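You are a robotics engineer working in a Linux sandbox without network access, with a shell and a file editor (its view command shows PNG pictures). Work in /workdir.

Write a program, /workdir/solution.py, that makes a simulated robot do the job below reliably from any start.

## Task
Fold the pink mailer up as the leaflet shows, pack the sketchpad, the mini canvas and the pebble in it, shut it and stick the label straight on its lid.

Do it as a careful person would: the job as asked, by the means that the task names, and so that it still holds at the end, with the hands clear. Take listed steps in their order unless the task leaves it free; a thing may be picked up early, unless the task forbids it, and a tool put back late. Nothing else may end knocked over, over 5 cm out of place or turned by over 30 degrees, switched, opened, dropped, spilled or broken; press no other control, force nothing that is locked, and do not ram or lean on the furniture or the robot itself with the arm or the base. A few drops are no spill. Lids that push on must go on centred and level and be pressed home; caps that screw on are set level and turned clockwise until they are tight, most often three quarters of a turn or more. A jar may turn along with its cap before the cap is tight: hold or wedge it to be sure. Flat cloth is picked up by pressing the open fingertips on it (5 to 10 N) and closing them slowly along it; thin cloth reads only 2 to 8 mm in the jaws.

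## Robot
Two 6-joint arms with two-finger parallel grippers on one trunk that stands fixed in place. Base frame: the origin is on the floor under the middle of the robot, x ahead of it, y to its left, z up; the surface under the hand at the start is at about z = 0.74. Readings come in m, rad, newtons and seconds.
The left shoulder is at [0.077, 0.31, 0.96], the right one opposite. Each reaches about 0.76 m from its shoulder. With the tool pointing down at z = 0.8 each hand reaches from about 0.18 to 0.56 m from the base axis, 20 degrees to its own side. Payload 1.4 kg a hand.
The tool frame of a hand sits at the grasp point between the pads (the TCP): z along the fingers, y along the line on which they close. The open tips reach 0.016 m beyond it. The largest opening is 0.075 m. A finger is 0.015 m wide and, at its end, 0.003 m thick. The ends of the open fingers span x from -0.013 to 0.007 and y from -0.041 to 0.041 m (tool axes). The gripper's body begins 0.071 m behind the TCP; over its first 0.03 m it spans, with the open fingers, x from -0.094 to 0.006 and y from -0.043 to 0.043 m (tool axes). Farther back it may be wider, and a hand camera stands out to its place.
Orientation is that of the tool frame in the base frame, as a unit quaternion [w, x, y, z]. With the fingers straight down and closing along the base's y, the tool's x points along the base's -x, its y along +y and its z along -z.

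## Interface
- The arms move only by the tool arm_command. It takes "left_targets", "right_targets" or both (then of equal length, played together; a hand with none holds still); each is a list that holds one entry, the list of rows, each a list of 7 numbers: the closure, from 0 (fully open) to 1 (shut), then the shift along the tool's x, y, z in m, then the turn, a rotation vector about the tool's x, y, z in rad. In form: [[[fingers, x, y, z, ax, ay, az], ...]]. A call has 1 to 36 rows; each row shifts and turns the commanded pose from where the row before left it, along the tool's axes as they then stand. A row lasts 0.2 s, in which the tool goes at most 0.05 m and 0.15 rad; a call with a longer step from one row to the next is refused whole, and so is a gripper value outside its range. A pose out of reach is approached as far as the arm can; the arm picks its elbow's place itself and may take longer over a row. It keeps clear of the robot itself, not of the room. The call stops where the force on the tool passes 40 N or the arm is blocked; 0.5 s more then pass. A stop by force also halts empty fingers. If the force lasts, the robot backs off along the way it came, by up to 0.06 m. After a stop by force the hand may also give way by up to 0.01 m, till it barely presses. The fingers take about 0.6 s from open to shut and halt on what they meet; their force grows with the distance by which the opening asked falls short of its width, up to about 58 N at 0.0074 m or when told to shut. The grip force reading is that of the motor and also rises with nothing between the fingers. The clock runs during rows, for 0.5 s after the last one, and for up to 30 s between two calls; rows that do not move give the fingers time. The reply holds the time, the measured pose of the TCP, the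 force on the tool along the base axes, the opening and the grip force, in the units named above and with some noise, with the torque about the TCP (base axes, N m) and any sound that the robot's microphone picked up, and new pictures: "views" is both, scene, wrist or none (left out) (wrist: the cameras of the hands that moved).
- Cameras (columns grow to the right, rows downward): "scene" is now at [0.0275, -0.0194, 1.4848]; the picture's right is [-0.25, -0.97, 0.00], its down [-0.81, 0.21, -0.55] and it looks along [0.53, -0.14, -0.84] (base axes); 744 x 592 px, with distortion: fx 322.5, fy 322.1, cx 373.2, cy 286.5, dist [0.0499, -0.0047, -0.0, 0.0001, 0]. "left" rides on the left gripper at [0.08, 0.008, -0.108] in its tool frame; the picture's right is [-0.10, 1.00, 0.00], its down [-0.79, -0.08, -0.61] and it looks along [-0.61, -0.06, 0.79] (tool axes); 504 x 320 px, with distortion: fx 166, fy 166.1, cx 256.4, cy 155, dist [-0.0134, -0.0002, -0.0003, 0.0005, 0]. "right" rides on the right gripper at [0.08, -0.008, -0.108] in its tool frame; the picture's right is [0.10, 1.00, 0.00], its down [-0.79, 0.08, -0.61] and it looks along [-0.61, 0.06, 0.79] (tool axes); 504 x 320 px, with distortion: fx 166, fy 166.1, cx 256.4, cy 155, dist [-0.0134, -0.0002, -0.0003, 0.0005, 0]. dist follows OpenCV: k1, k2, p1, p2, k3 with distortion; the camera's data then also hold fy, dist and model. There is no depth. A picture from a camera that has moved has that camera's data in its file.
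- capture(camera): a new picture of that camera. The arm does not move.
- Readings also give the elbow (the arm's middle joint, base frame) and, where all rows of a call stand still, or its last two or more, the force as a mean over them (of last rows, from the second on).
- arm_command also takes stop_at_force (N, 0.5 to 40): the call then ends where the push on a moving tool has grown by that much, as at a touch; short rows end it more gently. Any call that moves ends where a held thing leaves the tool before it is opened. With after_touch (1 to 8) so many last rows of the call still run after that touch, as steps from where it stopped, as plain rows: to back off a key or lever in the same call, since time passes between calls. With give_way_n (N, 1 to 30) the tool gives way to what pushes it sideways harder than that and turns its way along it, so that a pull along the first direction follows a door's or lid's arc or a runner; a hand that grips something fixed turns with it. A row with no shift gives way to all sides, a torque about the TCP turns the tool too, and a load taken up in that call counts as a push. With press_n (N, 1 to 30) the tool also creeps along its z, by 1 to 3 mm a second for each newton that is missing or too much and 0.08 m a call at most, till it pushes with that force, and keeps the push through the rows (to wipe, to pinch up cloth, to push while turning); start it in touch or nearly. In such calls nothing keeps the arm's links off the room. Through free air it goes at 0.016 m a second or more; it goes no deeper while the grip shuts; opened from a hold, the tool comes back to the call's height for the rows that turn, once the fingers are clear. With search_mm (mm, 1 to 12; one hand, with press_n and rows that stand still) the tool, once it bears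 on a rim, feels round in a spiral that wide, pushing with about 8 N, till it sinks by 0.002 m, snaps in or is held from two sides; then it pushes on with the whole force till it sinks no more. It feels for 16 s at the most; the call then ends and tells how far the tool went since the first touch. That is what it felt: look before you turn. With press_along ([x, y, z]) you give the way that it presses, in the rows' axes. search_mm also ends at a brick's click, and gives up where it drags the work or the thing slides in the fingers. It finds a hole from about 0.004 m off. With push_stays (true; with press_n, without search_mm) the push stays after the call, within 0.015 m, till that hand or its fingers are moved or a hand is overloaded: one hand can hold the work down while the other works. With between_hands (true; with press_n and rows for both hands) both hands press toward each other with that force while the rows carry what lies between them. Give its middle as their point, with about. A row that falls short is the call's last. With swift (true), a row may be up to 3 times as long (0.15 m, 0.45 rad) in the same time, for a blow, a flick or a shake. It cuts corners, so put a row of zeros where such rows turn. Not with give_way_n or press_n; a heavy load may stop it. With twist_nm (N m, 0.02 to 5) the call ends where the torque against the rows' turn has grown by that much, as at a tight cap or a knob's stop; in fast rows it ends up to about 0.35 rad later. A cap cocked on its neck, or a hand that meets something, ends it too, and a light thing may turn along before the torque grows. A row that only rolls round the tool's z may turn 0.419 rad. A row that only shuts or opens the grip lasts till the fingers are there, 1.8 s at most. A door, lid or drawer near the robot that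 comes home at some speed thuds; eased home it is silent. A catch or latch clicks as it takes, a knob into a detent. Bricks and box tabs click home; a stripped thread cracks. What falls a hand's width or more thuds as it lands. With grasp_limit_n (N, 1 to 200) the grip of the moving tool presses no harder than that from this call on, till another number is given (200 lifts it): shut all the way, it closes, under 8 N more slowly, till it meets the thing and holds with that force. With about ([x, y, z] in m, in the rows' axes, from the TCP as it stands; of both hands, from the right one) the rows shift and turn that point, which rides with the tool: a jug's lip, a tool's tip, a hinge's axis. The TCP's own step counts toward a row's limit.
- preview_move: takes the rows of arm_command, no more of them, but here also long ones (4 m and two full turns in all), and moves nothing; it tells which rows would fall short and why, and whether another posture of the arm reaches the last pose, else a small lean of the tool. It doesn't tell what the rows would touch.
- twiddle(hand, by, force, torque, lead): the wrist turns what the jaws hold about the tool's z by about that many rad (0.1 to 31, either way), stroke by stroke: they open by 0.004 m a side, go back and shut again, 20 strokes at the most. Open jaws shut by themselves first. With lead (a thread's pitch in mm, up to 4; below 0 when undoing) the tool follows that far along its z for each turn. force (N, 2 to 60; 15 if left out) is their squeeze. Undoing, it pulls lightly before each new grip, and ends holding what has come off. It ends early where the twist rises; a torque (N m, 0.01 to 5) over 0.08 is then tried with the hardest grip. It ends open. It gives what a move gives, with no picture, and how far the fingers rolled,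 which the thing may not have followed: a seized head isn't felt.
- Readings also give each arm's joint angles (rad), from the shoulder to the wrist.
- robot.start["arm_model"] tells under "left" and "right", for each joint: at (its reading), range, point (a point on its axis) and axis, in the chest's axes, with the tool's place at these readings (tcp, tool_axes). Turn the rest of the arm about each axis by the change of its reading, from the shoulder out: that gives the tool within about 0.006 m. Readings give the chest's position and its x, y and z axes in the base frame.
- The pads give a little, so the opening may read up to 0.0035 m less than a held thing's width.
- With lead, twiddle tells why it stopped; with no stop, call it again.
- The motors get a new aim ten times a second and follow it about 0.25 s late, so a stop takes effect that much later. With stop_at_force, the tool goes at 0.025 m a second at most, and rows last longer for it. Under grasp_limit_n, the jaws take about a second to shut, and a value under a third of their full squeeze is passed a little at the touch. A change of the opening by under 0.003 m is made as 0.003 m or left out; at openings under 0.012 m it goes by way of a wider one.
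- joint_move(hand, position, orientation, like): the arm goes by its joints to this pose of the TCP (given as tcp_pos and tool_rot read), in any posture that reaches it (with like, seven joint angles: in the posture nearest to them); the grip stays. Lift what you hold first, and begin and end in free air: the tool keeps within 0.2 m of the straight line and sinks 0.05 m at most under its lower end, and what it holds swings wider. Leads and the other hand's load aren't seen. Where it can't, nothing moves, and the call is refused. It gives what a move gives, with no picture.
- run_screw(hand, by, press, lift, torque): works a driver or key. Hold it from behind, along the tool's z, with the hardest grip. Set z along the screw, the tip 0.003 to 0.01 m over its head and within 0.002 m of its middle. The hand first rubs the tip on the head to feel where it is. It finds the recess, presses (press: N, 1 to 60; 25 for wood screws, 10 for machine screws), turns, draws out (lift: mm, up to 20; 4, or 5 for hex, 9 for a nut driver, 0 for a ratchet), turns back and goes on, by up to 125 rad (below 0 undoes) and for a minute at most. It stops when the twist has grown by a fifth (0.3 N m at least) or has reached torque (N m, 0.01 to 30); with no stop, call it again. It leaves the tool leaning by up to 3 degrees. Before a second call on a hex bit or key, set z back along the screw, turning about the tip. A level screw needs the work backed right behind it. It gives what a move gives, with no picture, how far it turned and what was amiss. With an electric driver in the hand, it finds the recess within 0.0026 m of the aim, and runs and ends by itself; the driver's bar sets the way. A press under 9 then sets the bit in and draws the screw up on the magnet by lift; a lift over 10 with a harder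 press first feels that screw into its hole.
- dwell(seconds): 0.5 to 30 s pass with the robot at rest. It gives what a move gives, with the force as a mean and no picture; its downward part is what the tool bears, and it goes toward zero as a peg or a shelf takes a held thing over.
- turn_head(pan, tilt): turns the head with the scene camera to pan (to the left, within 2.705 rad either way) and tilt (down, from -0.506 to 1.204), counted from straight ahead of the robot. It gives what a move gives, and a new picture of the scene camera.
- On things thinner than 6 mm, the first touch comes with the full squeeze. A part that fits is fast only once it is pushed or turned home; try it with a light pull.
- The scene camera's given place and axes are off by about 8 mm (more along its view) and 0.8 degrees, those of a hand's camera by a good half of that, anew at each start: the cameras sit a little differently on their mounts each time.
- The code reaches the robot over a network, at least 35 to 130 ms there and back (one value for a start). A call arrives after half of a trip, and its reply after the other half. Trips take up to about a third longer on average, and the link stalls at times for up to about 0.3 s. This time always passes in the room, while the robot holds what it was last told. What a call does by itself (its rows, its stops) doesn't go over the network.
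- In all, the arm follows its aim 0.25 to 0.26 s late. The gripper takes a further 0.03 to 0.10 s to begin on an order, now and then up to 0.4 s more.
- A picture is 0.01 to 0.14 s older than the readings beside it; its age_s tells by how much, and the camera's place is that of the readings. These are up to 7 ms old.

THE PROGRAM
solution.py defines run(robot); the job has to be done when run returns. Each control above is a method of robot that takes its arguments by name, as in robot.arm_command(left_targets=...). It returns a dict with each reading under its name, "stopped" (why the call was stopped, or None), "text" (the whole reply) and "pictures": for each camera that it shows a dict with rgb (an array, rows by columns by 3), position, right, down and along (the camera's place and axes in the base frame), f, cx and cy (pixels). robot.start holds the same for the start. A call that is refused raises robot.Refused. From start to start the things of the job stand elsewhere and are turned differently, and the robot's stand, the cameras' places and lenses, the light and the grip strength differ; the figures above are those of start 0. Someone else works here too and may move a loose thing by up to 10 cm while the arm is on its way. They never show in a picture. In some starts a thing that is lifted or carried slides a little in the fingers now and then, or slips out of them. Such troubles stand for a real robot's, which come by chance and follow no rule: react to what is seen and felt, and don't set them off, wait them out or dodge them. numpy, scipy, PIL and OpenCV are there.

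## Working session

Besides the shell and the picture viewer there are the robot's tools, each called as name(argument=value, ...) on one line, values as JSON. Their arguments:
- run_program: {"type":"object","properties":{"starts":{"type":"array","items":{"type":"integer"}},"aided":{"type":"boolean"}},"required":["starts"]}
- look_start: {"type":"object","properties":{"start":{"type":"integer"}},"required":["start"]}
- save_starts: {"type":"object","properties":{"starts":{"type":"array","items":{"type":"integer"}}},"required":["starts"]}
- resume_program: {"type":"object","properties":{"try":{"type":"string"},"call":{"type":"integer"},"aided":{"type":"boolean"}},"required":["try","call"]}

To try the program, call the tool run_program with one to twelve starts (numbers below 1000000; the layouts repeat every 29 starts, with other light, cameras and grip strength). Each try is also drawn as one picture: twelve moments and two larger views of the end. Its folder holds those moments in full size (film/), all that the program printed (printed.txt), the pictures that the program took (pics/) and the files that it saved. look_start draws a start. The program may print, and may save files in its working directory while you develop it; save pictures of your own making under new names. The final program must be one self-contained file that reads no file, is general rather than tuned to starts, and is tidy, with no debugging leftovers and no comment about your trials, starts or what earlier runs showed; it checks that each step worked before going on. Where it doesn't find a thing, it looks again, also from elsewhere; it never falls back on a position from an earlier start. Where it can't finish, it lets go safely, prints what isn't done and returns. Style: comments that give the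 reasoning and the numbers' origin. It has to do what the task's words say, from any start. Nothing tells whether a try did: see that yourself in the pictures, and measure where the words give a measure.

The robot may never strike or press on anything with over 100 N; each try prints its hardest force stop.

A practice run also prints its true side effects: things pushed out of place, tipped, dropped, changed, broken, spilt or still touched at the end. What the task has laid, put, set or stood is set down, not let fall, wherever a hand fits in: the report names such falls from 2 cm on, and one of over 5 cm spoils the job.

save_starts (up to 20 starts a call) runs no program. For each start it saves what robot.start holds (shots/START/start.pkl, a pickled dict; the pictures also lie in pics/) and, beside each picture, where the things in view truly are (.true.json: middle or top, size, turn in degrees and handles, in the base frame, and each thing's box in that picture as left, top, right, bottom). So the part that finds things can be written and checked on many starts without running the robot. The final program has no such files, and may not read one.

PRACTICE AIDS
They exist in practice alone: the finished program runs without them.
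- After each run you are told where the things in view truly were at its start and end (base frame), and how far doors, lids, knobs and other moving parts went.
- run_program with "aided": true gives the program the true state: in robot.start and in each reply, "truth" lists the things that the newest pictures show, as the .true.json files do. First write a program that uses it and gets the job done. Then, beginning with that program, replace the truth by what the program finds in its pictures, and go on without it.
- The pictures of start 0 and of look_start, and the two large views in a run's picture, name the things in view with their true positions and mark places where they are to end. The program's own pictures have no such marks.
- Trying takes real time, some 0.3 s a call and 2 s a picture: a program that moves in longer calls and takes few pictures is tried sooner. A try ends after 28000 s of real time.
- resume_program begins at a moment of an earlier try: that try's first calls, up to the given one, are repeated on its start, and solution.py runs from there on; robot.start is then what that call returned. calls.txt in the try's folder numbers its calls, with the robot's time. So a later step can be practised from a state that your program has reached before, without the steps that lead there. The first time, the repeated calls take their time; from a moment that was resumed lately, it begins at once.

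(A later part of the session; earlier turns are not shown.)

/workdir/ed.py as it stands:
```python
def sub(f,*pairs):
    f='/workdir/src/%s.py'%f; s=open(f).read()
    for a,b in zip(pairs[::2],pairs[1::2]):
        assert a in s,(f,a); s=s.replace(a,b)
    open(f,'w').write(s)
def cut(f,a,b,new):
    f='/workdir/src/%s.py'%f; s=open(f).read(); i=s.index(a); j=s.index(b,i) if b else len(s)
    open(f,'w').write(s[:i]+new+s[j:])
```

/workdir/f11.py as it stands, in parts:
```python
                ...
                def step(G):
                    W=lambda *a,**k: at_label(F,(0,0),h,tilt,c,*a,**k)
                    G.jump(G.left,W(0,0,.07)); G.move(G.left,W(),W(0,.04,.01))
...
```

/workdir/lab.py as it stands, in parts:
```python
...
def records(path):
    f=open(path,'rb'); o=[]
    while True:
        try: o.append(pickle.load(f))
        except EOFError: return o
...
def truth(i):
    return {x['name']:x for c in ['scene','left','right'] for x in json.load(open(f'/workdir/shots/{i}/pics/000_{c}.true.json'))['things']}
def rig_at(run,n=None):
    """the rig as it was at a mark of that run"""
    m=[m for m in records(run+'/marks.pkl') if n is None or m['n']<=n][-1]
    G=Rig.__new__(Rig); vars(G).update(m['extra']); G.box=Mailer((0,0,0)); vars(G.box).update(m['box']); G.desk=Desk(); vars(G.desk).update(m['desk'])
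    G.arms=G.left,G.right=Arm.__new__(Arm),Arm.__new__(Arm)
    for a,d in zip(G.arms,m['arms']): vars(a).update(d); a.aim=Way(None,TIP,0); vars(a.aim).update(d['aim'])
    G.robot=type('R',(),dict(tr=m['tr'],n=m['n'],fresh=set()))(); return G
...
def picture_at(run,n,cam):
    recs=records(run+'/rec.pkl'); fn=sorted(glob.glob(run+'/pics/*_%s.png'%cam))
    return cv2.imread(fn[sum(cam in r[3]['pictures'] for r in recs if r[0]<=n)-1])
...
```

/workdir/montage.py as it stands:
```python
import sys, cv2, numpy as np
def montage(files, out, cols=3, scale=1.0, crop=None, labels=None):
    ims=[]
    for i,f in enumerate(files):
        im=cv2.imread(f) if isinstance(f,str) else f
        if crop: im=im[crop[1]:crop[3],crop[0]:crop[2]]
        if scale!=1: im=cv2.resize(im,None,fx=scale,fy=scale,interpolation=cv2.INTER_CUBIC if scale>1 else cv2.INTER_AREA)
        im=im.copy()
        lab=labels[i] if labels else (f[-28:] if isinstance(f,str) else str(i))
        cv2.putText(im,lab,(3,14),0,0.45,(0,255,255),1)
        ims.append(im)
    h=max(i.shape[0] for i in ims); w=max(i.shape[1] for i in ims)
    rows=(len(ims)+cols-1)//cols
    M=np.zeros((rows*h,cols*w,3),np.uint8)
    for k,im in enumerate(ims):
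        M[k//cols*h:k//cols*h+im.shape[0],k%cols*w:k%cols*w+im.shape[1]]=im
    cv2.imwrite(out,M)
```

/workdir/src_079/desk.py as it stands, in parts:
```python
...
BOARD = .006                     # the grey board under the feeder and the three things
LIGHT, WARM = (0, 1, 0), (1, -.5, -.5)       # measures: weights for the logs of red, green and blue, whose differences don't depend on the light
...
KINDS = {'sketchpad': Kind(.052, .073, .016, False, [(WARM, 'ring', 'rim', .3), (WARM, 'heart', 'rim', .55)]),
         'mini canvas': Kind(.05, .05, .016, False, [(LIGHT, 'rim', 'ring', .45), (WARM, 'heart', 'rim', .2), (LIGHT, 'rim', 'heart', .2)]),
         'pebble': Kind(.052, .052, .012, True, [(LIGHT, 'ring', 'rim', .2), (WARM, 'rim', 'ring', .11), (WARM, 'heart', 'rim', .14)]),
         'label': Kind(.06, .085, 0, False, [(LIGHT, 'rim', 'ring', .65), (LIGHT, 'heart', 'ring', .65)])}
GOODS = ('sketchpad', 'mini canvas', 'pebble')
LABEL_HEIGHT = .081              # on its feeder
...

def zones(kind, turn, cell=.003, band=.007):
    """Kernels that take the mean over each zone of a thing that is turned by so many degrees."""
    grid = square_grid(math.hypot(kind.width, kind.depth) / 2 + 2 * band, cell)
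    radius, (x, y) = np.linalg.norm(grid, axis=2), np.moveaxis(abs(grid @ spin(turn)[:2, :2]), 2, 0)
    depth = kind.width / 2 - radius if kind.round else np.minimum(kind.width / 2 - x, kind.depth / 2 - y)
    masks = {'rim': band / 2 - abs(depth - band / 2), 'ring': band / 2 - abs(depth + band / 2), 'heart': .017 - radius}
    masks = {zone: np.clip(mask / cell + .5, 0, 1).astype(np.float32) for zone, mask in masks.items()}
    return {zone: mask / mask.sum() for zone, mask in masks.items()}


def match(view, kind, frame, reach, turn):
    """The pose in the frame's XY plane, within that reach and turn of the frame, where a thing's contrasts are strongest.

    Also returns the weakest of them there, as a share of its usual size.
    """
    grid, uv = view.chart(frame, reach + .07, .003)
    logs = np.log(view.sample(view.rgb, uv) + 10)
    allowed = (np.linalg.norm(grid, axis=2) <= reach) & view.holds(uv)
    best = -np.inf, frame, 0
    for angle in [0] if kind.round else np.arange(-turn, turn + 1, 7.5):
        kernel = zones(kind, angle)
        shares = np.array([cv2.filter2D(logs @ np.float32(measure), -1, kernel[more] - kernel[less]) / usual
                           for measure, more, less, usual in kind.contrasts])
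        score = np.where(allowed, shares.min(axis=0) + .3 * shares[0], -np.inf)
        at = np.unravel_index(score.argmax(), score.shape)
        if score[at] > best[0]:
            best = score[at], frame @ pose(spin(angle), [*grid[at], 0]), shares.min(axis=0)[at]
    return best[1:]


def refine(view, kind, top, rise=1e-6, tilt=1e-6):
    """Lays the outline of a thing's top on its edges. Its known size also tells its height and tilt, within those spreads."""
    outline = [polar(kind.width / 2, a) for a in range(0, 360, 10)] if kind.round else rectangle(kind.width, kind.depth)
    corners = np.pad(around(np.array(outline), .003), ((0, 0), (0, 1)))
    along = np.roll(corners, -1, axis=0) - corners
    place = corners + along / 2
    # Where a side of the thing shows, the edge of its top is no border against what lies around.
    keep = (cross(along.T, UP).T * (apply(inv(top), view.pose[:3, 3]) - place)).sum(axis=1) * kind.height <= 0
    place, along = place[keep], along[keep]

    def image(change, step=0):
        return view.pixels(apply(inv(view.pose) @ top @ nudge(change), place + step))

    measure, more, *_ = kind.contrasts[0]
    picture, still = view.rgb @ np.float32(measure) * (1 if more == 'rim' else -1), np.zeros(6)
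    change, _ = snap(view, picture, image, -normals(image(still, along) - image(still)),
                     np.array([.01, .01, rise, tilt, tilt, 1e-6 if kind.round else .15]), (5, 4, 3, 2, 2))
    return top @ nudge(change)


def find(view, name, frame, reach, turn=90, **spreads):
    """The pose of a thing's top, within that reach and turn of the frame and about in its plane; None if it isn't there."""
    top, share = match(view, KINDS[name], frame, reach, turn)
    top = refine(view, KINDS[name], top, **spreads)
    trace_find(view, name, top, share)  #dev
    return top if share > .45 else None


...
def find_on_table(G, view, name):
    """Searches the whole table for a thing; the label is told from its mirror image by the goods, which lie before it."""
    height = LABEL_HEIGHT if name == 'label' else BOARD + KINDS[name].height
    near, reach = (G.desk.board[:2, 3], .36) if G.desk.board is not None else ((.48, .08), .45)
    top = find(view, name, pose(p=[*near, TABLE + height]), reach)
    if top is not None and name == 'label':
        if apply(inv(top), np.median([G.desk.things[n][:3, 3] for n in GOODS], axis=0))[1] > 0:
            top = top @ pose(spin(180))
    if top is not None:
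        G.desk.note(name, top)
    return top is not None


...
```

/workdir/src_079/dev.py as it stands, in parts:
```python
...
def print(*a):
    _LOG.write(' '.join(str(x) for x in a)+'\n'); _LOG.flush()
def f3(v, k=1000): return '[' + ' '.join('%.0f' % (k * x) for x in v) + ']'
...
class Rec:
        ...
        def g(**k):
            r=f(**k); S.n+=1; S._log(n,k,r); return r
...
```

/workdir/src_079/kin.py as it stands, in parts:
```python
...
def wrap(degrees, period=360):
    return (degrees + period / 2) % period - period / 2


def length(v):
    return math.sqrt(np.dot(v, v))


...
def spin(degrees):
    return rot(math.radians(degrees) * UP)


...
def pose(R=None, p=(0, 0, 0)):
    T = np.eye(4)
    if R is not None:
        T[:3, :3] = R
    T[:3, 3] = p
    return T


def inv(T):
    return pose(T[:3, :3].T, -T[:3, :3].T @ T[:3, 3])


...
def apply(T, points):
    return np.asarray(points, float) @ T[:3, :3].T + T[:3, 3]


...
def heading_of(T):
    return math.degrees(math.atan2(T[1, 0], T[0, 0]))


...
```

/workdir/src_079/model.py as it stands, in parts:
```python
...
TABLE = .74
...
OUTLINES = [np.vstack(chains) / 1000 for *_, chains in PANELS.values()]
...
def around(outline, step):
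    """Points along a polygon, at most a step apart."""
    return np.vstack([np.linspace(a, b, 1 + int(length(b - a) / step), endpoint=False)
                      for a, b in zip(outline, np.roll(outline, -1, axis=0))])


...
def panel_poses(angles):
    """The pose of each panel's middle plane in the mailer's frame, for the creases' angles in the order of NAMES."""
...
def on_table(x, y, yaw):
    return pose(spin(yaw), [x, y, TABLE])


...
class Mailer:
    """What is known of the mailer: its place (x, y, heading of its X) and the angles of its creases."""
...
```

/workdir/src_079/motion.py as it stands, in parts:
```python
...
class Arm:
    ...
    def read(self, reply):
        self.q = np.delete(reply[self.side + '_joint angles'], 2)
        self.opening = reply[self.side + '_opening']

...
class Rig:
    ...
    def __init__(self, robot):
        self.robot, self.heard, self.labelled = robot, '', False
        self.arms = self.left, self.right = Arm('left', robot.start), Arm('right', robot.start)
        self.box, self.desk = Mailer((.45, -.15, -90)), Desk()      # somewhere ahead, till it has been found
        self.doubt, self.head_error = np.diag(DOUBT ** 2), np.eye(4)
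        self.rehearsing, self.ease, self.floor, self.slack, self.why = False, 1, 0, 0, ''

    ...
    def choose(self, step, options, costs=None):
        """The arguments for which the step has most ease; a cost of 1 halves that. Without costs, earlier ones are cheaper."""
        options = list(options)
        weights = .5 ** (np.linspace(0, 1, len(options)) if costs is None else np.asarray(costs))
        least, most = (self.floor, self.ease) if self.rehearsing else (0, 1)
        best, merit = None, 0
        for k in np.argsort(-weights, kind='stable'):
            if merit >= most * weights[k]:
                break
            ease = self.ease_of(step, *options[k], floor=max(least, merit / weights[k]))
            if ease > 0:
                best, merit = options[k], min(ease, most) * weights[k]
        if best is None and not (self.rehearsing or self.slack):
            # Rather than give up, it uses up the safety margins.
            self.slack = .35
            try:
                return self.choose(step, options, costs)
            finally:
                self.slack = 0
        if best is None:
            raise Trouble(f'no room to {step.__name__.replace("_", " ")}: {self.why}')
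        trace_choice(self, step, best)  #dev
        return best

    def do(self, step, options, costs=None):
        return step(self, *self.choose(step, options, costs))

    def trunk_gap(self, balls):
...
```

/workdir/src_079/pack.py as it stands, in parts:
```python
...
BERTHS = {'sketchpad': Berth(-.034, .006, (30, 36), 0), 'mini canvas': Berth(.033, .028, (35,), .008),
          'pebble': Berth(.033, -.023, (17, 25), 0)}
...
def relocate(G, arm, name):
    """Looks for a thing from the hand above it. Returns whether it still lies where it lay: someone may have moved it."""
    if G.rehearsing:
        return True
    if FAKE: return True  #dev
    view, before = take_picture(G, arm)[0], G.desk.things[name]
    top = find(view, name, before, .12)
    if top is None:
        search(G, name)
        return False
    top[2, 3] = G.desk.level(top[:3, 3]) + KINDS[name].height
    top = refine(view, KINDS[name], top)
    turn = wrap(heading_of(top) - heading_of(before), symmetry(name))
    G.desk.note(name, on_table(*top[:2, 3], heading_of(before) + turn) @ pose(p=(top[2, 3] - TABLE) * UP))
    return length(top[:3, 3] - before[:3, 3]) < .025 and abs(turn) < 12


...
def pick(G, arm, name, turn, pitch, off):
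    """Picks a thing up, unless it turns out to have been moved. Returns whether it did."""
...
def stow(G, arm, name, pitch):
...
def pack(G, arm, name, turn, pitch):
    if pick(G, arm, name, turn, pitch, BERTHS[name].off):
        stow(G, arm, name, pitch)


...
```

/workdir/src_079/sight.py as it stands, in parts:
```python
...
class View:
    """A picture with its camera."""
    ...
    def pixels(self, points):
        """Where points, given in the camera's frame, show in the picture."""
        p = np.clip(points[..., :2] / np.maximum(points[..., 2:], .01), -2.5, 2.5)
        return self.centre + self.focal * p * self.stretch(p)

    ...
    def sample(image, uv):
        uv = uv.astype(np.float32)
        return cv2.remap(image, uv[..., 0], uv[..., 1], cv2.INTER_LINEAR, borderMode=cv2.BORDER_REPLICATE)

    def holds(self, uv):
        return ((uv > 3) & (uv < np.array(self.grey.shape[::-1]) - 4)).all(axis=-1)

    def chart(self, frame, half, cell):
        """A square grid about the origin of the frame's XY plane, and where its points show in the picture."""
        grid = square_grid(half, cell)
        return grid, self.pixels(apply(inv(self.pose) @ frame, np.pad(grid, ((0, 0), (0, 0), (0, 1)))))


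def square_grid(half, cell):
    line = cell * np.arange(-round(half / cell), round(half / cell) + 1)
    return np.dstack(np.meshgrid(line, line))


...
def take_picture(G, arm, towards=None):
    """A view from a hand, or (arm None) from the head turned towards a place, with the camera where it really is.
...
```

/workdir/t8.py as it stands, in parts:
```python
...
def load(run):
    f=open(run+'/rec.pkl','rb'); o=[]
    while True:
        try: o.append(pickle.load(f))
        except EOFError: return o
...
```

```bash
cd /workdir; cat > t1.py <<'EOF'
from lab import *
ims=[picture_at(f'runs/079_start{s}',n,'left') for s,n in ((1,285),(1,287),(17,300),(17,302),(19,321),(19,323))]
cv2.imwrite('m1.png',np.vstack([np.hstack(ims[:2]),np.hstack(ims[2:4]),np.hstack(ims[4:])]))
EOF
python3 t1.py; R=runs/079_start1 W=110 ./lg.sh 283 287; sed -n 1,75p src/sight.py
```

```text
 .284 l [-180 -107 75] e [-0 2 4] [1 -0 0] F [-0 1 1] g74.9/0 
find 285 pebble 0.65 [402 1 758] -0 err[3 -103]-11
== packing the pebble | call 285 t 666 real 791 [383 -108 -125]
> pack L pebble 260 17 ease 0.21 the mailer 
 .286 l [-100 -48 65] e [-1 -3 0] [-0 0 -0] F [-1 -1 1] g74.9/0 
find 287 pebble 0.83 [402 109 752] -0 err[3 5]-11
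== packing the pebble | call 287 t 672 real 795 [383 -108 -125]
> pack L pebble 180 17 


# ---------------------------------------------------------------------------------------------------------- pictures

PINK, GREEN = .07, -.045         # limits of View.hue, which is about 0.13 on the card and -0.09 on the table


class View:
    """A picture with its camera."""

    def __init__(self, picture):
        self.pose = pose(axes(picture['along'], picture['right']), picture['position'])
        self.focal = np.array([picture['f'], picture.get('fy', picture['f'])])
        self.centre = np.array([picture['cx'], picture['cy']])
        self.distortion = picture.get('dist', (0, 0))
        self.rgb = cv2.GaussianBlur(np.asarray(picture['rgb'], np.float32), (0, 0), .8)
        self.grey = self.rgb.mean(axis=2)
        self.magenta = self.rgb[..., 0] + self.rgb[..., 2] - 2 * self.rgb[..., 1]
        self.hue = self.magenta / (3 * self.grey + 20)

    def stretch(self, p):
        r = (p * p).sum(axis=-1, keepdims=True)
        return 1 + self.distortion[0] * r + self.distortion[1] * r * r

    def pixels(self, points):
        """Where points, given in the camera's frame, show in the picture."""
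        p = np.clip(points[..., :2] / np.maximum(points[..., 2:], .01), -2.5, 2.5)
        return self.centre + self.focal * p * self.stretch(p)

    def rays(self, uv):
        p = seen = (np.asarray(uv, float) - self.centre) / self.focal
        for _ in range(5):
            p = seen / self.stretch(p)
        return np.concatenate([p, np.ones_like(p[..., :1])], axis=-1)

    @staticmethod
    def sample(image, uv):
        uv = uv.astype(np.float32)
        return cv2.remap(image, uv[..., 0], uv[..., 1], cv2.INTER_LINEAR, borderMode=cv2.BORDER_REPLICATE)

    def holds(self, uv):
        return ((uv > 3) & (uv < np.array(self.grey.shape[::-1]) - 4)).all(axis=-1)

    def chart(self, frame, half, cell):
        """A square grid about the origin of the frame's XY plane, and where its points show in the picture."""
        grid = square_grid(half, cell)
        return grid, self.pixels(apply(inv(self.pose) @ frame, np.pad(grid, ((0, 0), (0, 0), (0, 1)))))


def square_grid(half, cell):
    line = cell * np.arange(-round(half / cell), round(half / cell) + 1)
    return np.dstack(np.meshgrid(line, line))


# ------------------------------------------------------------------------------------ laying the model on a picture

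def edge_samples(step=.004):
    """Points along all edges: their panel, their place on the flat blank, the normal that leaves the panel, and their kind."""
    samples = []
    for i, name in enumerate(NAMES):
        cuts = PANELS[name][3]
        creases = [(a[-1], b[0]) for a, b in zip(cuts, cuts[1:] + cuts[:1])]
        for kind, chains in (('cut', cuts), ('crease', creases), ('slot', SLOTS * (name == 'base'))):
            for chain in (np.array(chain) / 1000 for chain in chains):
                for a, b in zip(chain, chain[1:]):
                    n, slot = unit([b[1] - a[1], a[0] - b[0]]), kind == 'slot'
                    if inside(((a + b) / 2 + .001 * n)[None], chain if slot else OUTLINES[i])[0] != slot:
                        n = -n
                    samples += [(i, [*p, 0], [*n, 0], kind) for p in np.linspace(a, b, round(length(b - a) / step - .2) + 2)[1:-1]]
    return map(np.array, zip(*samples))


EDGE_PANEL, EDGE_PLACE, EDGE_NORMAL, EDGE_KIND = edge_samples()
IS_CUT, IS_SLOT = EDGE_KIND == 'cut', EDGE_KIND == 'slot'
```

View /workdir/m1.png

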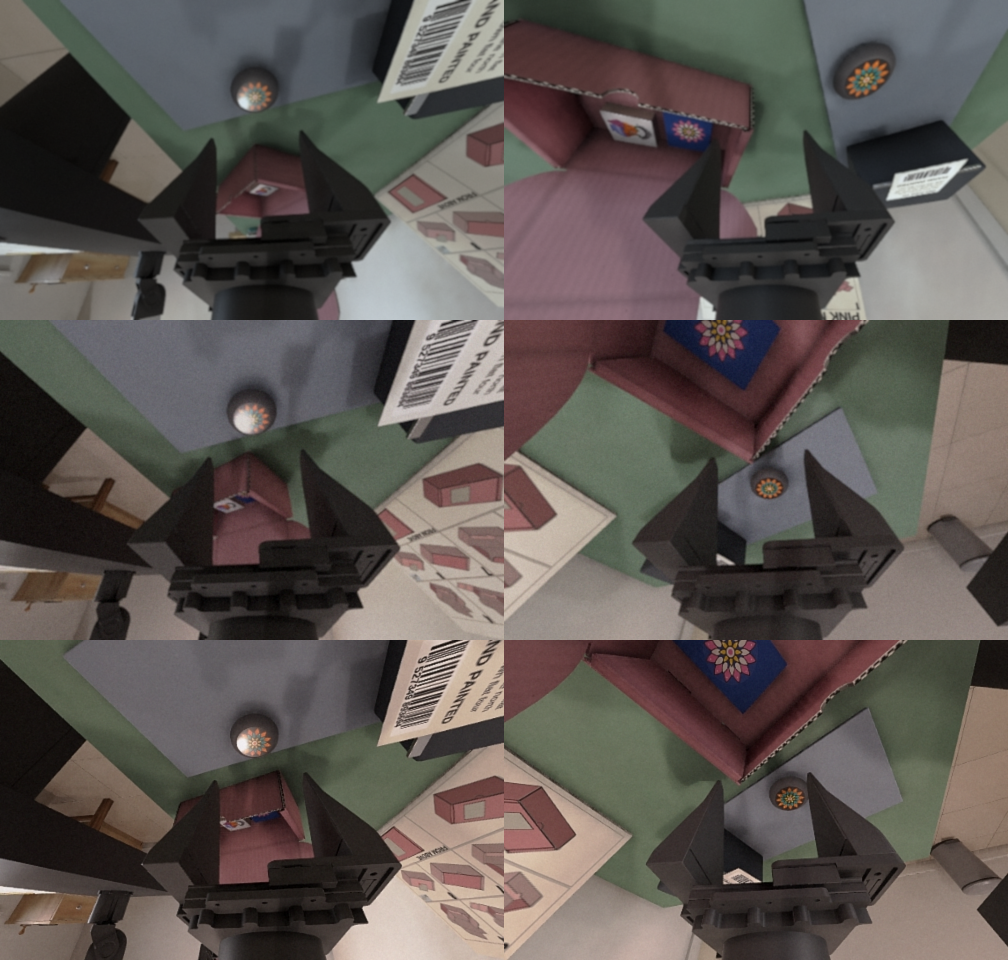

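```bash
cd /workdir; grep -n "def take_picture" -A32 src/sight.py; grep -n "def visible\|def hidden\|def unhidden\|finger\|HAND" src/sight.py | head
```

```text
236:def take_picture(G, arm, towards=None):
237-    """A view from a hand, or (arm None) from the head turned towards a place, with the camera where it really is.
238-
239-    Also returns the pose of what carries the camera, and the camera's mount on that.
240-    """
241-    if arm is None:
242-        x, y = towards[:2]
243-        tilt = min(1.15, math.atan2(1.48 - TABLE, math.hypot(x, y)))
244-        view = View(G.call('turn_head', pan=math.atan2(y, x), tilt=tilt)['pictures']['scene'])
245-        carrier, mount = view.pose @ G.head_error, np.eye(4)
246-    else:
247-        view = View(G.call('capture', camera=arm.side)['pictures'][arm.side])
248-        read = view.pose @ inv(arm.mount)
249-        if arm.opening > .03 and len(arm.mount_errors) < 5 and not arm.load:
250-            error = mount_error(view, read, arm.opening)
251-            arm.mount_errors += [] if error is None else [error]
252-        carrier = read @ inv(linkage(arm.s, arm.q).tool) @ arm.tcp
253-        mount = pose(p=np.median(arm.mount_errors or [np.zeros(3)], axis=0)) @ arm.mount
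254-    view.pose = carrier @ mount
255-    return view, carrier, mount
256-
257-
258-def fit_mailer(box, view, carrier, mount, root, loose, guesses):
259-    """Fits the carrier's error and the mailer's place (together root times the first nine changes), and the angles.
260-
261-    loose gives the spread of the angles that are in doubt. Of the guesses for them, the one that fits best wins.
262-    """
263-    sigma = np.r_[np.ones(9), [loose.get(name, .1 if name == 'base' else 1.5) for name in NAMES]]
264-    results = []
265-    for guess in guesses:
266-        angles = np.array([guess.get(name, box.angle[name]) for name in NAMES], float)
267-        folded = functools.lru_cache(maxsize=4)(lambda change: panel_poses(angles + change))
268-
209:# A finger's last 20 mm as its camera sees it: x, distance from the pad's plane, z (mm), and the samples on each stretch.
215:    """The shift of a camera on its hand that lays the fingers' outline on its picture; None if that doesn't show well."""
228:    # A coarse search over shifts of the picture comes first, since the mount may be off by more than a fingertip's width.
```

```bash
cd /workdir; cat > mkset.py <<'EOF'
from lab import *
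out=[]
for run in sorted(glob.glob('runs/0[7-9][0-9]_*')+glob.glob('runs/1[0-9][0-9]_*')):
    if int(run[5:8])<73 or not os.path.exists(run+'/marks.pkl'): continue
    finds=[(int(l.split()[1]),l) for l in open(run+'/log.txt') if l.startswith('find ') and ' label' not in l]
    if not finds: continue
    recs=records(run+'/rec.pkl'); seen=set()
    for n,l in finds:
        name=[g for g in GOODS if g in l][0]
        try: G=rig_at(run,n)
        except Exception as e: continue
        tr=dict(G.robot.tr)
        for m,_,_,r in recs:
            if m<=n:
                for t in r.get('truth') or []: tr[t['name']]=t
                for a in G.arms:
                    if a.side+'_opening' in r: a.read(r)
        rr=[r for r in recs if r[0]==n]
        if not rr or name not in tr: continue
        k,_,kw,d=rr[0]; cam=kw.get('camera','scene')
        try: p=dict(d['pictures'][cam],rgb=picture_at(run,n,cam)[...,::-1].copy())
        except Exception as e: continue
        G.call=lambda c,**k:{'pictures':{cam:p}}
        v=take_picture(G,None if cam=='scene' else G.arms[cam=='right'],(.4,0))[0]
        m=tr['pink mailer']
        out.append(dict(run=run[5:],n=n,cam=cam,name=name,p=p,pose=v.pose,true=tr[name],before=G.desk.things.get(name),place=G.box.place if cam!='scene' else np.array([*m['centre'][:2],m['yaw']]),angle=G.box.angle,opening=G.left.opening))
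pickle.dump(out,open('/tmp/goods.pkl','wb')); print(len(out),collections.Counter((o['cam'],o['name']) for o in out))
EOF
python3 mkset.py; cat > t2.py <<'EOF'
from lab import *
S=pickle.load(open('/tmp/goods.pkl','rb'))
def sectors(kind,turn,cell=.003):
    z=zones(kind,turn); n=z['rim'].shape[0]; g=square_grid((n//2)*cell,cell); a=np.degrees(np.arctan2(g[...,1],g[...,0]))
    out=[]
    for c in range(0,360,45):
        m=np.clip((30-abs((a-c-turn+180)%360-180))/15,0,1).astype(np.float32)
        out.append({k:v*m/(v*m).sum() for k,v in z.items()})
    return out
def table(o,cons,rank):
    v=View(o['p']); v.pose=o['pose']; kind=KINDS[o['name']]; t=o['true']
    frame=pose(p=[*t['centre'][:2],TABLE+BOARD+kind.height]); reach=.12 if o['cam']!='scene' else .36
    grid,uv=v.chart(frame,reach+.07,.003); logs=np.log(v.sample(v.rgb,uv)+10); r=np.linalg.norm(grid,axis=2)
    ks=sectors(kind,0); sh=np.array([np.sort([cv2.filter2D(logs@np.float32(m),-1,k[a]-k[b]) for k in ks],axis=0)[rank] for m,a,b in cons])
    near=np.where(r<.012,sh[0],-9); at=np.unravel_index(near.argmax(),near.shape)
    return sh,at,(r>.035)&(r<reach)&v.holds(uv)
cons=[(LIGHT,'ring','rim'),(LIGHT,'heart','rim'),(WARM,'rim','ring'),(WARM,'heart','rim'),(WARM,'heart','ring')]
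if __name__=='__main__':
  for o in S:
    if o['name']=='pebble' and (o['cam']!='scene' or o['run'].startswith('079')):
        sh,at,far=table(o,cons,2); print(o['run'],o['n'],o['cam'][0],sh[:,at[0],at[1]])
EOF
python3 t2.py
```

```text
131 Counter({('left', 'pebble'): 31, ('scene', 'sketchpad'): 24, ('scene', 'mini canvas'): 24, ('scene', 'pebble'): 24, ('left', 'sketchpad'): 17, ('left', 'mini canvas'): 11})
074_start16 273 l [0.31 0.15 0.06 0.02 0.23]
074_start16 288 l [0.33 0.11 0.07 0.03 0.23]
074_start5 260 l [ 0.33 -0.1   0.01  0.11  0.12]
074_start5 273 l [ 0.28  0.13  0.08 -0.09  0.19]
074_start5 275 l [0.19 0.18 0.06 0.08 0.17]
074_start7 291 l [0.27 0.26 0.09 0.07 0.26]
074_start8 285 l [0.3  0.18 0.09 0.05 0.22]
074_start9 287 l [ 0.34  0.22  0.1  -0.08  0.21]
079_start0 12 s [0.12 0.09 0.08 0.06 0.25]
079_start1 12 s [0.22 0.17 0.06 0.07 0.25]
079_start1 285 l [0.15 0.43 0.07 0.05 0.18]
079_start1 287 l [0.21 0.15 0.05 0.12 0.17]
079_start1 289 l [0.13 0.42 0.07 0.05 0.15]
079_start1 291 l [0.22 0.25 0.09 0.04 0.27]
079_start1 293 l [0.15 0.44 0.07 0.04 0.16]
079_start1 295 l [ 0.01 -0.02 -0.   -0.   -0.  ]
079_start1 297 l [-0.    0.   -0.01 -0.02 -0.1 ]
079_start1 299 l [-0. -0. -0.  0. -0.]
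079_start10 12 s [0.19 0.12 0.05 0.11 0.2 ]
079_start11 12 s [0.21 0.16 0.09 0.14 0.28]
079_start12 12 s [0.27 0.18 0.08 0.13 0.27]
079_start15 12 s [0.23 0.19 0.07 0.14 0.29]
079_start17 12 s [0.23 0.1  0.06 0.07 0.26]
079_start17 300 l [0.13 0.53 0.08 0.01 0.09]
079_start17 302 l [0.23 0.24 0.09 0.07 0.29]
079_start17 304 l [0.12 0.13 0.02 0.03 0.12]
079_start17 306 l [0.26 0.12 0.08 0.27 0.38]
079_start17 308 l [0.12 0.06 0.02 0.05 0.11]
079_start17 310 l [ 0.24  0.08  0.08 -0.01  0.25]
079_start17 312 l [0.1  0.09 0.02 0.04 0.11]
079_start17 314 l [ 0.24  0.13  0.07 -0.01  0.26]
079_start19 12 s [0.19 0.15 0.07 0.08 0.27]
079_start19 321 l [0.11 0.45 0.07 0.   0.13]
079_start19 323 l [0.14 0.11 0.08 0.02 0.14]
079_start19 325 l [ 0.1   0.47  0.08 -0.03  0.13]
079_start19 327 l [0.22 0.1  0.03 0.07 0.1 ]
079_start19 329 l [ 0.   -0.12  0.    0.    0.  ]
079_start19 342 l [ 0.03 -0.19  0.    0.    0.  ]
079_start2 12 s [0.26 0.22 0.07 0.12 0.31]
079_start2 265 l [ 0.36  0.29  0.07 -0.01  0.25]
079_start3 12 s [0.2  0.19 0.09 0.1  0.27]
079_start4 12 s [0.2  0.17 0.05 0.12 0.2 ]
079_start6 12 s [0.21 0.01 0.05 0.09 0.15]
```

```bash
cd /workdir; cat > t3.py <<'EOF'
from t2 import *
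C={'pebble':[(LIGHT,'ring','rim',.2),(WARM,'heart','ring',.2),(LIGHT,'heart','rim',.04),(WARM,'rim','ring',.04)],
   'sketchpad':KINDS['sketchpad'].contrasts,'mini canvas':KINDS['mini canvas'].contrasts}
def ev(o,cons,rank,mask=True):
    v=View(o['p']); v.pose=o['pose']; kind=KINDS[o['name']]; t=o['true']
    frame=pose(p=[*t['centre'][:2],TABLE+BOARD+kind.height]); reach=.12 if o['cam']!='scene' else .36
    grid,uv=v.chart(frame,reach+.07,.003); logs=np.log(v.sample(v.rgb,uv)+10); r=np.linalg.norm(grid,axis=2)
    best=-9
    for ang in [0] if kind.round else np.arange(-90,90,7.5):
        ks=sectors(kind,ang); 
        sh=np.array([np.sort([cv2.filter2D(logs@np.float32(m),-1,k[a]-k[b]) for k in ks],axis=0)[rank]/u for m,a,b,u in cons])
        best=np.maximum(best,sh.min(axis=0))
    ok=(r<reach)&v.holds(uv)
    if mask:
        im=np.zeros(v.grey.shape,np.uint8); F=on_table(*o['place'])
        for T,ol in zip(F@panel_poses(o['angle'].values()),OUTLINES):
            P=around(ol,.02)@T[:3,:2].T+T[:3,3]; cv2.fillPoly(im,[v.pixels(apply(inv(v.pose),P)).astype(np.int32)],1)
        ok&=v.sample(im,uv)==0
    return np.where(r<.012,best,-9).max(),np.where(ok&(r>.035),best,-9).max()
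for name in GOODS:
  for cons,rank in [(C[name],2),(C[name],3)]+[(C[name][:2],2),(C[name][:2],3)]*(name=='pebble'):
    for cam in ('left','scene'):
        L=[o for o in S if o['name']==name and o['cam']==cam and not (o['run'],o['n']) in [('079_start1',k) for k in (295,297,299)]+[('079_start19',k) for k in (327,329,342)]]
        if name!='pebble' and cam=='scene': L=L[::4]
        R=np.array([ev(o,cons,rank) for o in L]); print(name,len(cons),rank,cam,'true',np.sort(R[:,0])[:4],'false',np.sort(R[:,1])[-3:],'diff',np.sort(R[:,0]-R[:,1])[:2])
EOF
time python3 t3.py
```

```text
sketchpad 2 2 left true [0.02 1.   1.03 1.03] false [0.09 0.1  0.1 ] diff [-0.08  0.96]
sketchpad 2 2 scene true [0.92 0.95 0.96 0.97] false [0.05 0.06 0.07] diff [0.86 0.9 ]
sketchpad 2 3 left true [0.44 1.06 1.07 1.1 ] false [0.15 0.16 0.17] diff [0.31 0.95]
sketchpad 2 3 scene true [0.97 1.02 1.05 1.08] false [0.09 0.09 0.09] diff [0.9  0.94]
mini canvas 3 2 left true [0.66 0.68 0.69 0.73] false [0.1  0.1  0.18] diff [0.48 0.58]
mini canvas 3 2 scene true [0.79 0.82 0.86 0.88] false [0.07 0.09 0.1 ] diff [0.72 0.75]
mini canvas 3 3 left true [0.69 0.8  0.87 0.87] false [0.24 0.26 0.29] diff [0.4  0.62]
mini canvas 3 3 scene true [0.85 0.93 0.95 0.95] false [0.17 0.22 0.31] diff [0.61 0.68]
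pebble 4 2 left true [0.48 0.48 0.5  0.53] false [0.04 0.05 0.06] diff [0.48 0.48]
pebble 4 2 scene true [0.61 0.8  0.89 0.91] false [0.23 0.24 0.39] diff [0.46 0.59]
pebble 4 3 left true [0.66 0.75 0.75 0.78] false [0.14 0.23 0.24] diff [0.64 0.67]
pebble 4 3 scene true [0.88 0.97 1.   1.  ] false [0.38 0.4  0.46] diff [0.6  0.62]
pebble 2 2 left true [0.48 0.5  0.51 0.54] false [0.35 0.38 0.4 ] diff [0.17 0.25]
pebble 2 2 scene true [0.61 0.8  0.89 0.91] false [0.56 0.57 0.58] diff [0.24 0.32]
pebble 2 3 left true [0.66 0.75 0.75 0.78] false [0.53 0.54 0.58] diff [0.33 0.39]
pebble 2 3 scene true [0.88 0.97 1.   1.  ] false [0.69 0.69 0.75] diff [0.2  0.27]
real	2m28.470s
user	2m27.751s
sys	0m0.884s
```

```bash
cd /workdir; cat > e.py <<'EOF'
from ed import *
cut('desk','def zones(','def refine(','''def zones(kind, turn, cell=.003, band=.007):
    """For each of eight sectors of a thing that is turned by so many degrees, kernels that take the mean over each zone."""
    grid = square_grid(math.hypot(kind.width, kind.depth) / 2 + 2 * band, cell) @ spin(turn)[:2, :2]
    radius, (x, y) = np.linalg.norm(grid, axis=2), np.moveaxis(grid, 2, 0)
    depth = kind.width / 2 - radius if kind.round else np.minimum(kind.width / 2 - abs(x), kind.depth / 2 - abs(y))
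    masks = {'rim': band / 2 - abs(depth - band / 2), 'ring': band / 2 - abs(depth + band / 2), 'heart': .017 - radius}
    for middle in range(0, 360, 45):
        sector = np.clip(2 - abs(wrap(np.degrees(np.arctan2(y, x)) - middle)) / 15, 0, 1)
        weights = {zone: np.float32(np.clip(mask / cell + .5, 0, 1) * sector) for zone, mask in masks.items()}
        yield {zone: weight / weight.sum() for zone, weight in weights.items()}


def silhouette(view, box):
    """Where the mailer shows in a picture."""
    mask = np.zeros(view.grey.shape, np.uint8)
    for T, outline in zip(inv(view.pose) @ box.frame @ panel_poses(box.angle.values()), OUTLINES):
        cv2.fillPoly(mask, [view.pixels(around(outline, .02) @ T[:3, :2].T + T[:3, 3]).astype(np.int32)], 1)
    return mask


def match(view, kind, frame, reach, turn, box):
    """The pose in the frame's XY plane, within that reach and turn of the frame, where a thing's contrasts are strongest.

    Also returns the weakest of them there, as a share of its usual size. Each counts as in the third and fourth weakest
    sectors, so a glare or a finger may spoil one side, while edges and corners of other things show in too few.
    """
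    grid, uv = view.chart(frame, reach + .07, .003)
    logs = np.log(view.sample(view.rgb, uv) + 10)
    allowed = (np.linalg.norm(grid, axis=2) <= reach) & view.holds(uv)
    if box is not None:
        allowed &= view.sample(silhouette(view, box), uv) == 0
    best = -np.inf, frame, 0
    for angle in [0] if kind.round else np.arange(-turn, turn + 1, 7.5):
        kernels = list(zones(kind, angle))
        shares = np.array([np.sort([cv2.filter2D(logs @ np.float32(measure), -1, kernel[more] - kernel[less]) for kernel in kernels],
                                   axis=0)[2:4].mean(axis=0) / usual for measure, more, less, usual in kind.contrasts])
        score = np.where(allowed, shares.min(axis=0) + .3 * shares[0], -np.inf)
        at = np.unravel_index(score.argmax(), score.shape)
        if score[at] > best[0]:
            best = score[at], frame @ pose(spin(angle), [*grid[at], 0]), shares.min(axis=0)[at]
    return best[1:]


''')
sub('desk','''def find(view, name, frame, reach, turn=90, **spreads):
    """The pose of a thing's top, within that reach and turn of the frame and about in its plane; None if it isn't there."""
    top, share = match(view, KINDS[name], frame, reach, turn)''','''def find(view, name, frame, reach, turn=90, box=None, **spreads):
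    """The pose of a thing's top near the frame and about in its plane, and not behind the box; None if it isn't there."""
    top, share = match(view, KINDS[name], frame, reach, turn, box)''',
'''return top if share > .45 else None''','''return top if share > .42 else None''',
'''[(LIGHT, 'ring', 'rim', .2), (WARM, 'rim', 'ring', .11), (WARM, 'heart', 'rim', .14)]),''','''[(LIGHT, 'ring', 'rim', .2), (WARM, 'heart', 'ring', .2), (LIGHT, 'heart', 'rim', .04),
                                                 (WARM, 'rim', 'ring', .04)]),''',
'''[(LIGHT, 'rim', 'ring', .65), (LIGHT, 'heart', 'ring', .65)]''','''[(LIGHT, 'rim', 'ring', .5), (LIGHT, 'heart', 'ring', .5)]''',
'''pose(p=[*near, TABLE + height]), reach)''','''pose(p=[*near, TABLE + height]), reach, box=G.box)''')
sub('pack','top = find(view, name, before, .12)','top = find(view, name, before, .12, box=G.box)')
EOF
python3 e.py; grep -n "def wrap" -A3 src/kin.py; grep -n "find(" src/label.py; cat > t3.py <<'EOF'
from lab import *
import lab
S=pickle.load(open('/tmp/goods.pkl','rb')); res=collections.defaultdict(list)
lab.trace_find=lambda v,n,top,share: cur.append(share)
for o in S:
    if o['cam']=='scene' and o['run'][:3]!='079': continue
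    v=View(o['p']); v.pose=o['pose']; t=o['true']; box=Mailer(o['place']); box.angle=o['angle']; cur=[]
    h=TABLE+BOARD+KINDS[o['name']].height
    top=find(v,o['name'],o['before'],.12,box=box) if o['cam']!='scene' else find(v,o['name'],pose(p=[.48,.08,h]),.45,box=box)
    e=99 if top is None else 1000*length(top[:2,3]-t['centre'][:2]); res[o['cam'],o['name']].append((cur[0],e,0 if top is None or o['name']=='pebble' else abs(wrap(heading_of(top)-t['yaw'],90))))
    if e>9: print(o['run'],o['n'],o['name'],'%.2f %.0f'%(cur[0],e))
    if o['cam']=='scene' and o['name']=='pebble':
        cur=[]; t0=time.time(); top=find(v,'label',pose(p=[.48,.08,TABLE+LABEL_HEIGHT]),.45,box=box); t=truth(int(o['run'][9:]))
        t=[x for k,x in t.items() if 'label' in k and 'feeder' not in k][0]
        res['scene','label'].append((cur[0],99 if top is None else 1000*length(top[:2,3]-t['centre'][:2]),0 if top is None else abs(wrap(heading_of(top)-t['yaw'],90)))); dt=time.time()-t0
for k,R in res.items(): R=np.array(R); print(k,'share',np.sort(R[:,0])[:5],'err',np.median(R[:,1]).round(),np.sort(R[:,1])[-4:],'turn',R[:,2].max().round())
print(dt)
EOF
time python3 t3.py
```

```text
43:def wrap(degrees, period=360):
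44-    return (degrees + period / 2) % period - period / 2
45-
46-
33:        top = find(take_picture(G, arm)[0], 'label', G.desk.things['label'], .035, 15, rise=.006)
65:        seen = find(picture[0], 'label', expected, .03, 22, rise=.006, tilt=.12)
105:        seen = find(take_picture(G, arm)[0], 'label', G.box.frame @ pose(p=LABEL_ON_LID), .05)
079_start1 271 mini canvas 0.76 10
079_start1 295 pebble 0.00 99
079_start1 297 pebble -0.01 99
079_start1 299 pebble 0.11 99
079_start17 304 pebble 0.32 99
079_start17 308 pebble 0.31 99
079_start17 312 pebble 0.38 99
079_start19 307 mini canvas 0.84 12
079_start19 321 pebble 0.38 99
079_start19 325 pebble 0.33 99
079_start19 327 pebble 0.01 99
079_start19 329 pebble 0.01 99
079_start19 342 pebble 0.01 99
079_start4 374 sketchpad 0.61 28
079_start6 12 sketchpad 0.78 11
079_start6 12 pebble 0.96 9
('left', 'sketchpad') share [0.61 1.02 1.05 1.05 1.05] err 5.0 [ 7.99  8.38  8.78 28.05] turn 1.0
('left', 'mini canvas') share [0.72 0.76 0.78 0.78 0.81] err 6.0 [ 7.85  8.03 10.12 11.96] turn 2.0
('left', 'pebble') share [-0.01  0.    0.01  0.01  0.01] err 8.0 [99. 99. 99. 99.] turn 0.0
('scene', 'sketchpad') share [0.71 0.78 0.82 0.84 0.88] err 3.0 [ 3.93  4.61  5.34 10.58] turn 2.0
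('scene', 'mini canvas') share [0.74 0.75 0.78 0.81 0.82] err 3.0 [3.58 3.94 5.4  8.81] turn 2.0
('scene', 'pebble') share [0.87 0.96 0.96 0.98 0.99] err 3.0 [3.45 3.83 5.52 9.31] turn 0.0
('scene', 'label') share [0.89 1.05 1.07 1.08 1.26] err 2.0 [3.93 4.13 6.09 6.54] turn 1.0
2.8966996669769287
real	3m1.239s
user	2m59.887s
sys	0m1.609s
```

```bash
cd /workdir; cat > t3.py <<'EOF'
from lab import *
import lab
S=pickle.load(open('/tmp/goods.pkl','rb'))
for o in S:
    if o['cam']=='scene' or o['name']!='pebble' or o['run'][:3]!='079': continue
    v=View(o['p']); v.pose=o['pose']; t=o['true']; box=Mailer(o['place']); box.angle=o['angle']
    top,share=match(v,KINDS['pebble'],o['before'],.12,0,box); r=refine(v,KINDS['pebble'],top)
    print(o['run'],o['n'],'%.2f'%share,f3(top[:2,3]-t['centre'][:2]),f3(r[:2,3]-t['centre'][:2]),f3(o['before'][:3,3]-[*t['centre'][:2],TABLE]))
EOF
python3 t3.py
```

```text
079_start1 285 0.52 [0 8] [-2 1] [3 -103 12]
079_start1 287 1.26 [-3 0] [-3 0] [-3 0 18]
079_start1 289 0.45 [-0 9] [-2 1] [3 -102 12]
079_start1 291 1.24 [-6 -0] [-3 0] [-3 -0 18]
079_start1 293 0.47 [-0 6] [-1 2] [-3 -102 12]
079_start1 295 0.00 [163 -145] [163 -145] [61 -172 12]
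079_start1 297 -0.01 [149 -154] [149 -154] [131 -271 12]
079_start1 299 0.11 [193 -429] [204 -430] [109 -351 12]
079_start17 300 0.45 [-2 3] [-3 -2] [-14 -75 12]
079_start17 302 1.45 [4 -8] [4 -8] [4 -8 18]
079_start17 304 0.32 [-4 0] [-4 -3] [-16 -78 12]
079_start17 306 1.61 [5 -6] [5 -6] [5 -6 18]
079_start17 308 0.31 [-5 7] [-5 -4] [-17 -77 12]
079_start17 310 1.57 [5 -7] [5 -7] [5 -7 18]
079_start17 312 0.38 [-4 -1] [-5 -4] [-16 -76 12]
079_start17 314 1.55 [5 -7] [5 -7] [5 -7 18]
079_start19 321 0.38 [-1 12] [-2 1] [14 -66 12]
079_start19 323 0.71 [5 -9] [5 -6] [5 -6 18]
079_start19 325 0.33 [0 9] [-1 -0] [6 -87 12]
079_start19 327 0.01 [151 -149] [131 -159] [49 -128 12]
079_start19 329 0.01 [118 -215] [118 -215] [49 -128 12]
079_start19 342 0.01 [138 -240] [136 -243] [30 -213 12]
079_start2 265 1.36 [3 5] [2 4] [-3 -1 18]
```

```bash
cd /workdir; cat > e.py <<'EOF'
from ed import *
sub('desk','''def find(view, name, frame, reach, turn=90, box=None, **spreads):''','''def find(view, name, frame, reach, turn=90, box=None, least=.42, **spreads):''','share > .42','share > least')
sub('pack','top = find(view, name, before, .12, box=G.box)','''# A glare may take two thirds of the contrasts, but from so near nothing else shows a fifth of them.
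    top = find(view, name, before, .12, box=G.box, least=.25)''',
'''    if pick(G, arm, name, turn, pitch, BERTHS[name].off):
        stow(G, arm, name, pitch)
''','''    return pick(G, arm, name, turn, pitch, BERTHS[name].off) and stow(G, arm, name, pitch)
''')
sub('motion','''        weights = .5 ** (np.linspace(0, 1, len(options)) if costs is None else np.asarray(costs))
''','''        weights = .5 ** (np.linspace(0, 1, len(options)) if costs is None else np.asarray(costs))
        if self.failed[step.__name__]:
            weights = weights * [.4 ** self.failed[step.__name__].count(str(option)) for option in options]
''','''        return step(self, *self.choose(step, options, costs))
''','''        """Carries a step out in the best of its ways. A way that fails, or comes to nothing, costs more the next time."""
        best, result = self.choose(step, options, costs), False
        try:
            result = step(self, *best)
        finally:
            if result is False and not self.rehearsing:
                self.failed[step.__name__].append(str(best))
''','''        self.robot, self.heard, self.labelled = robot, '', False
''','''        self.robot, self.heard, self.labelled, self.failed = robot, '', False, collections.defaultdict(list)
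''')
EOF
python3 e.py; grep -n "return G.do\|= G.do" src/*.py; sed -n 80,118p src/dev.py | cut -c1-200; cat > t1.py <<'EOF'
from lab import *
for i in range(20):
    t=truth(i); o=[]
    for n in GOODS:
        x=t[n]; p=np.array(x['centre'][:2]); d=p-[.077,.31]; az=math.degrees(math.atan2(d[1],d[0]))
        o.append('%s %s r%.2f'%(n[:1],f3(p),length(d))+(' jaws-vs-radial %3.0f'%abs(wrap(x['yaw']-az,180)) if n=='sketchpad' else ''))
    print(i,*o)
EOF
python3 t1.py
```

```text
src/sight.py:302:    G.doubt = G.doubt + np.diag(noise ** 2)
src/sight.py:305:        doubt = G.doubt + np.diag((widen * noise) ** 2)
    if STATE:
        pic=dict(rgb=np.zeros((9,9,3)),along=[0,0,1],right=[1,0,0],position=[0,0,0],f=1,cx=1,cy=1)
        robot.start['pictures']=dict(left=pic,right=pic)
        for d in STATE['arms']:
            robot.start.setdefault(d['side']+'_opening',d['opening']); robot.start.setdefault(d['side']+'_joint angles',np.insert(d['q'],2,0))
    _Rig_init(G,Rec(robot)); _G.append(G)
Rig.__init__=_init
def begin(G,tries,lost):
    if STATE:
        for a,d in zip(G.arms,STATE['arms']):
            vars(a).update(d); a.aim=Way(None,TIP,0); vars(a.aim).update(d['aim'])
            if FAKE: G.robot._r.T[a.side]=a.told
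            if a.hold: a.let_go=side_release(G,a,*a.hold)
        vars(G.box).update(STATE['box']); vars(G.desk).update(STATE['desk']); vars(G).update(STATE['extra']); G.robot.tr=dict(STATE['tr'],**({} if FAKE else G.robot.tr))
        G.robot.n=STATE['n']; lost=STATE['lost'] and globals()[STATE['lost']]
    return G,tries,lost
def fake_survey(G):
    if G.desk.outline is not None: return
    t=G.robot.tr; G.box.place=true_place(G); view=View(G.robot.start['pictures']['scene'])
    for n,k in KINDS.items(): G.desk.note(n,pose(spin(t[n]['yaw']),[*t[n]['centre'][:2],TABLE+(LABEL_HEIGHT if n=='label' else BOARD+k.height)]))
    G.desk.board=G.desk.things['label']@pose(p=[0,-.069,0]); chart_table(G,view)
    x0=G.desk.outline[:,0].min(); G.desk.outline=np.float32([[x0,-.9],[x0,G.desk.outline[:,1].max()],[1,G.desk.outline[:,1].max()],[1,-.9]])
    G.desk.put('board',apply(G.desk.board,block(.16,.36,-.076,-.075,step=.015)))
    G.desk.put('leaflet',[(x0+.47,y,TABLE+z) for y in np.arange(-.4,.1,.015) for z in np.arange(0,.3,.04)])
    G.desk.put('clutter',[(x,-.68,TABLE+z) for x in np.arange(.3,.8,.015) for z in (0,.05)])
_run=run
def run(robot):
    import traceback
    try: _run(robot)
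    except Stop: pass
    except Exception: print('CRASH',traceback.format_exc()[-900:])
def trace_packed(G,arm,name):
    if G.rehearsing or FAKE or not G.robot.tr: return
    G.robot.capture(camera=arm.side); t=G.robot.tr; M=on_table(*true_place(G))
    print('packed',name,f3(apply(inv(M),t[name]['centre'])),'%.0f'%wrap(t[name]['yaw']-heading_of(M),90),'tilt %d'%t[name].get('tilt',0))
def trace_label(G,flat,seen):
    t=G.robot.tr.get('label'); s=inv(G.box.frame)@seen
    print('label flat',f3(flat[:3,3]),'%.1f'%wrap(heading_of(flat),180),'seen',f3(s[:3,3]),'%.1f'%wrap(heading_of(s),180),'tilt %.0f'%np.degrees(np.arccos(s[2,2])),
          *(['true',f3(apply(inv(on_table(*true_place(G))),t['centre'])),'%.1f'%wrap(t['yaw']-true_place(G)[2],180),t.get('tilt')] if t else []))
0 s [330 119] r0.32 jaws-vs-radial  40 m [408 166] r0.36 p [415 87] r0.40
1 s [311 128] r0.30 jaws-vs-radial  47 m [384 182] r0.33 p [399 104] r0.38
2 s [293 146] r0.27 jaws-vs-radial  18 m [383 161] r0.34 p [360 85] r0.36
3 s [576 102] r0.54 jaws-vs-radial  14 m [490 72] r0.48 p [500 152] r0.45
4 s [675 225] r0.60 jaws-vs-radial  37 m [626 148] r0.57 p [584 216] r0.52
5 s [414 235] r0.35 jaws-vs-radial   1 m [503 257] r0.43 p [486 179] r0.43
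6 s [674 280] r0.60 jaws-vs-radial  36 m [629 200] r0.56 p [583 266] r0.51
7 s [447 382] r0.38 jaws-vs-radial  51 m [537 363] r0.46 p [487 300] r0.41
8 s [415 313] r0.34 jaws-vs-radial  22 m [505 324] r0.43 p [479 248] r0.41
9 s [395 165] r0.35 jaws-vs-radial  12 m [484 188] r0.42 p [468 110] r0.44
10 s [590 320] r0.51 jaws-vs-radial  79 m [619 233] r0.55 p [539 244] r0.47
11 s [384 134] r0.35 jaws-vs-radial  23 m [469 167] r0.42 p [463 87] r0.45
12 s [298 159] r0.27 jaws-vs-radial  39 m [375 208] r0.31 p [384 129] r0.36
13 s [404 48] r0.42 jaws-vs-radial  32 m [489 82] r0.47 p [482 2] r0.51
14 s [396 176] r0.35 jaws-vs-radial  14 m [483 206] r0.42 p [473 127] r0.44
15 s [383 -55] r0.48 jaws-vs-radial  60 m [370 35] r0.40 p [446 11] r0.47
16 s [542 177] r0.48 jaws-vs-radial  33 m [477 113] r0.45 p [451 189] r0.39
17 s [344 50] r0.37 jaws-vs-radial  53 m [417 105] r0.40 p [432 27] r0.45
18 s [563 363] r0.49 jaws-vs-radial  23 m [514 286] r0.44 p [472 354] r0.40
19 s [338 27] r0.38 jaws-vs-radial  59 m [408 86] r0.40 p [427 8] r0.46
```

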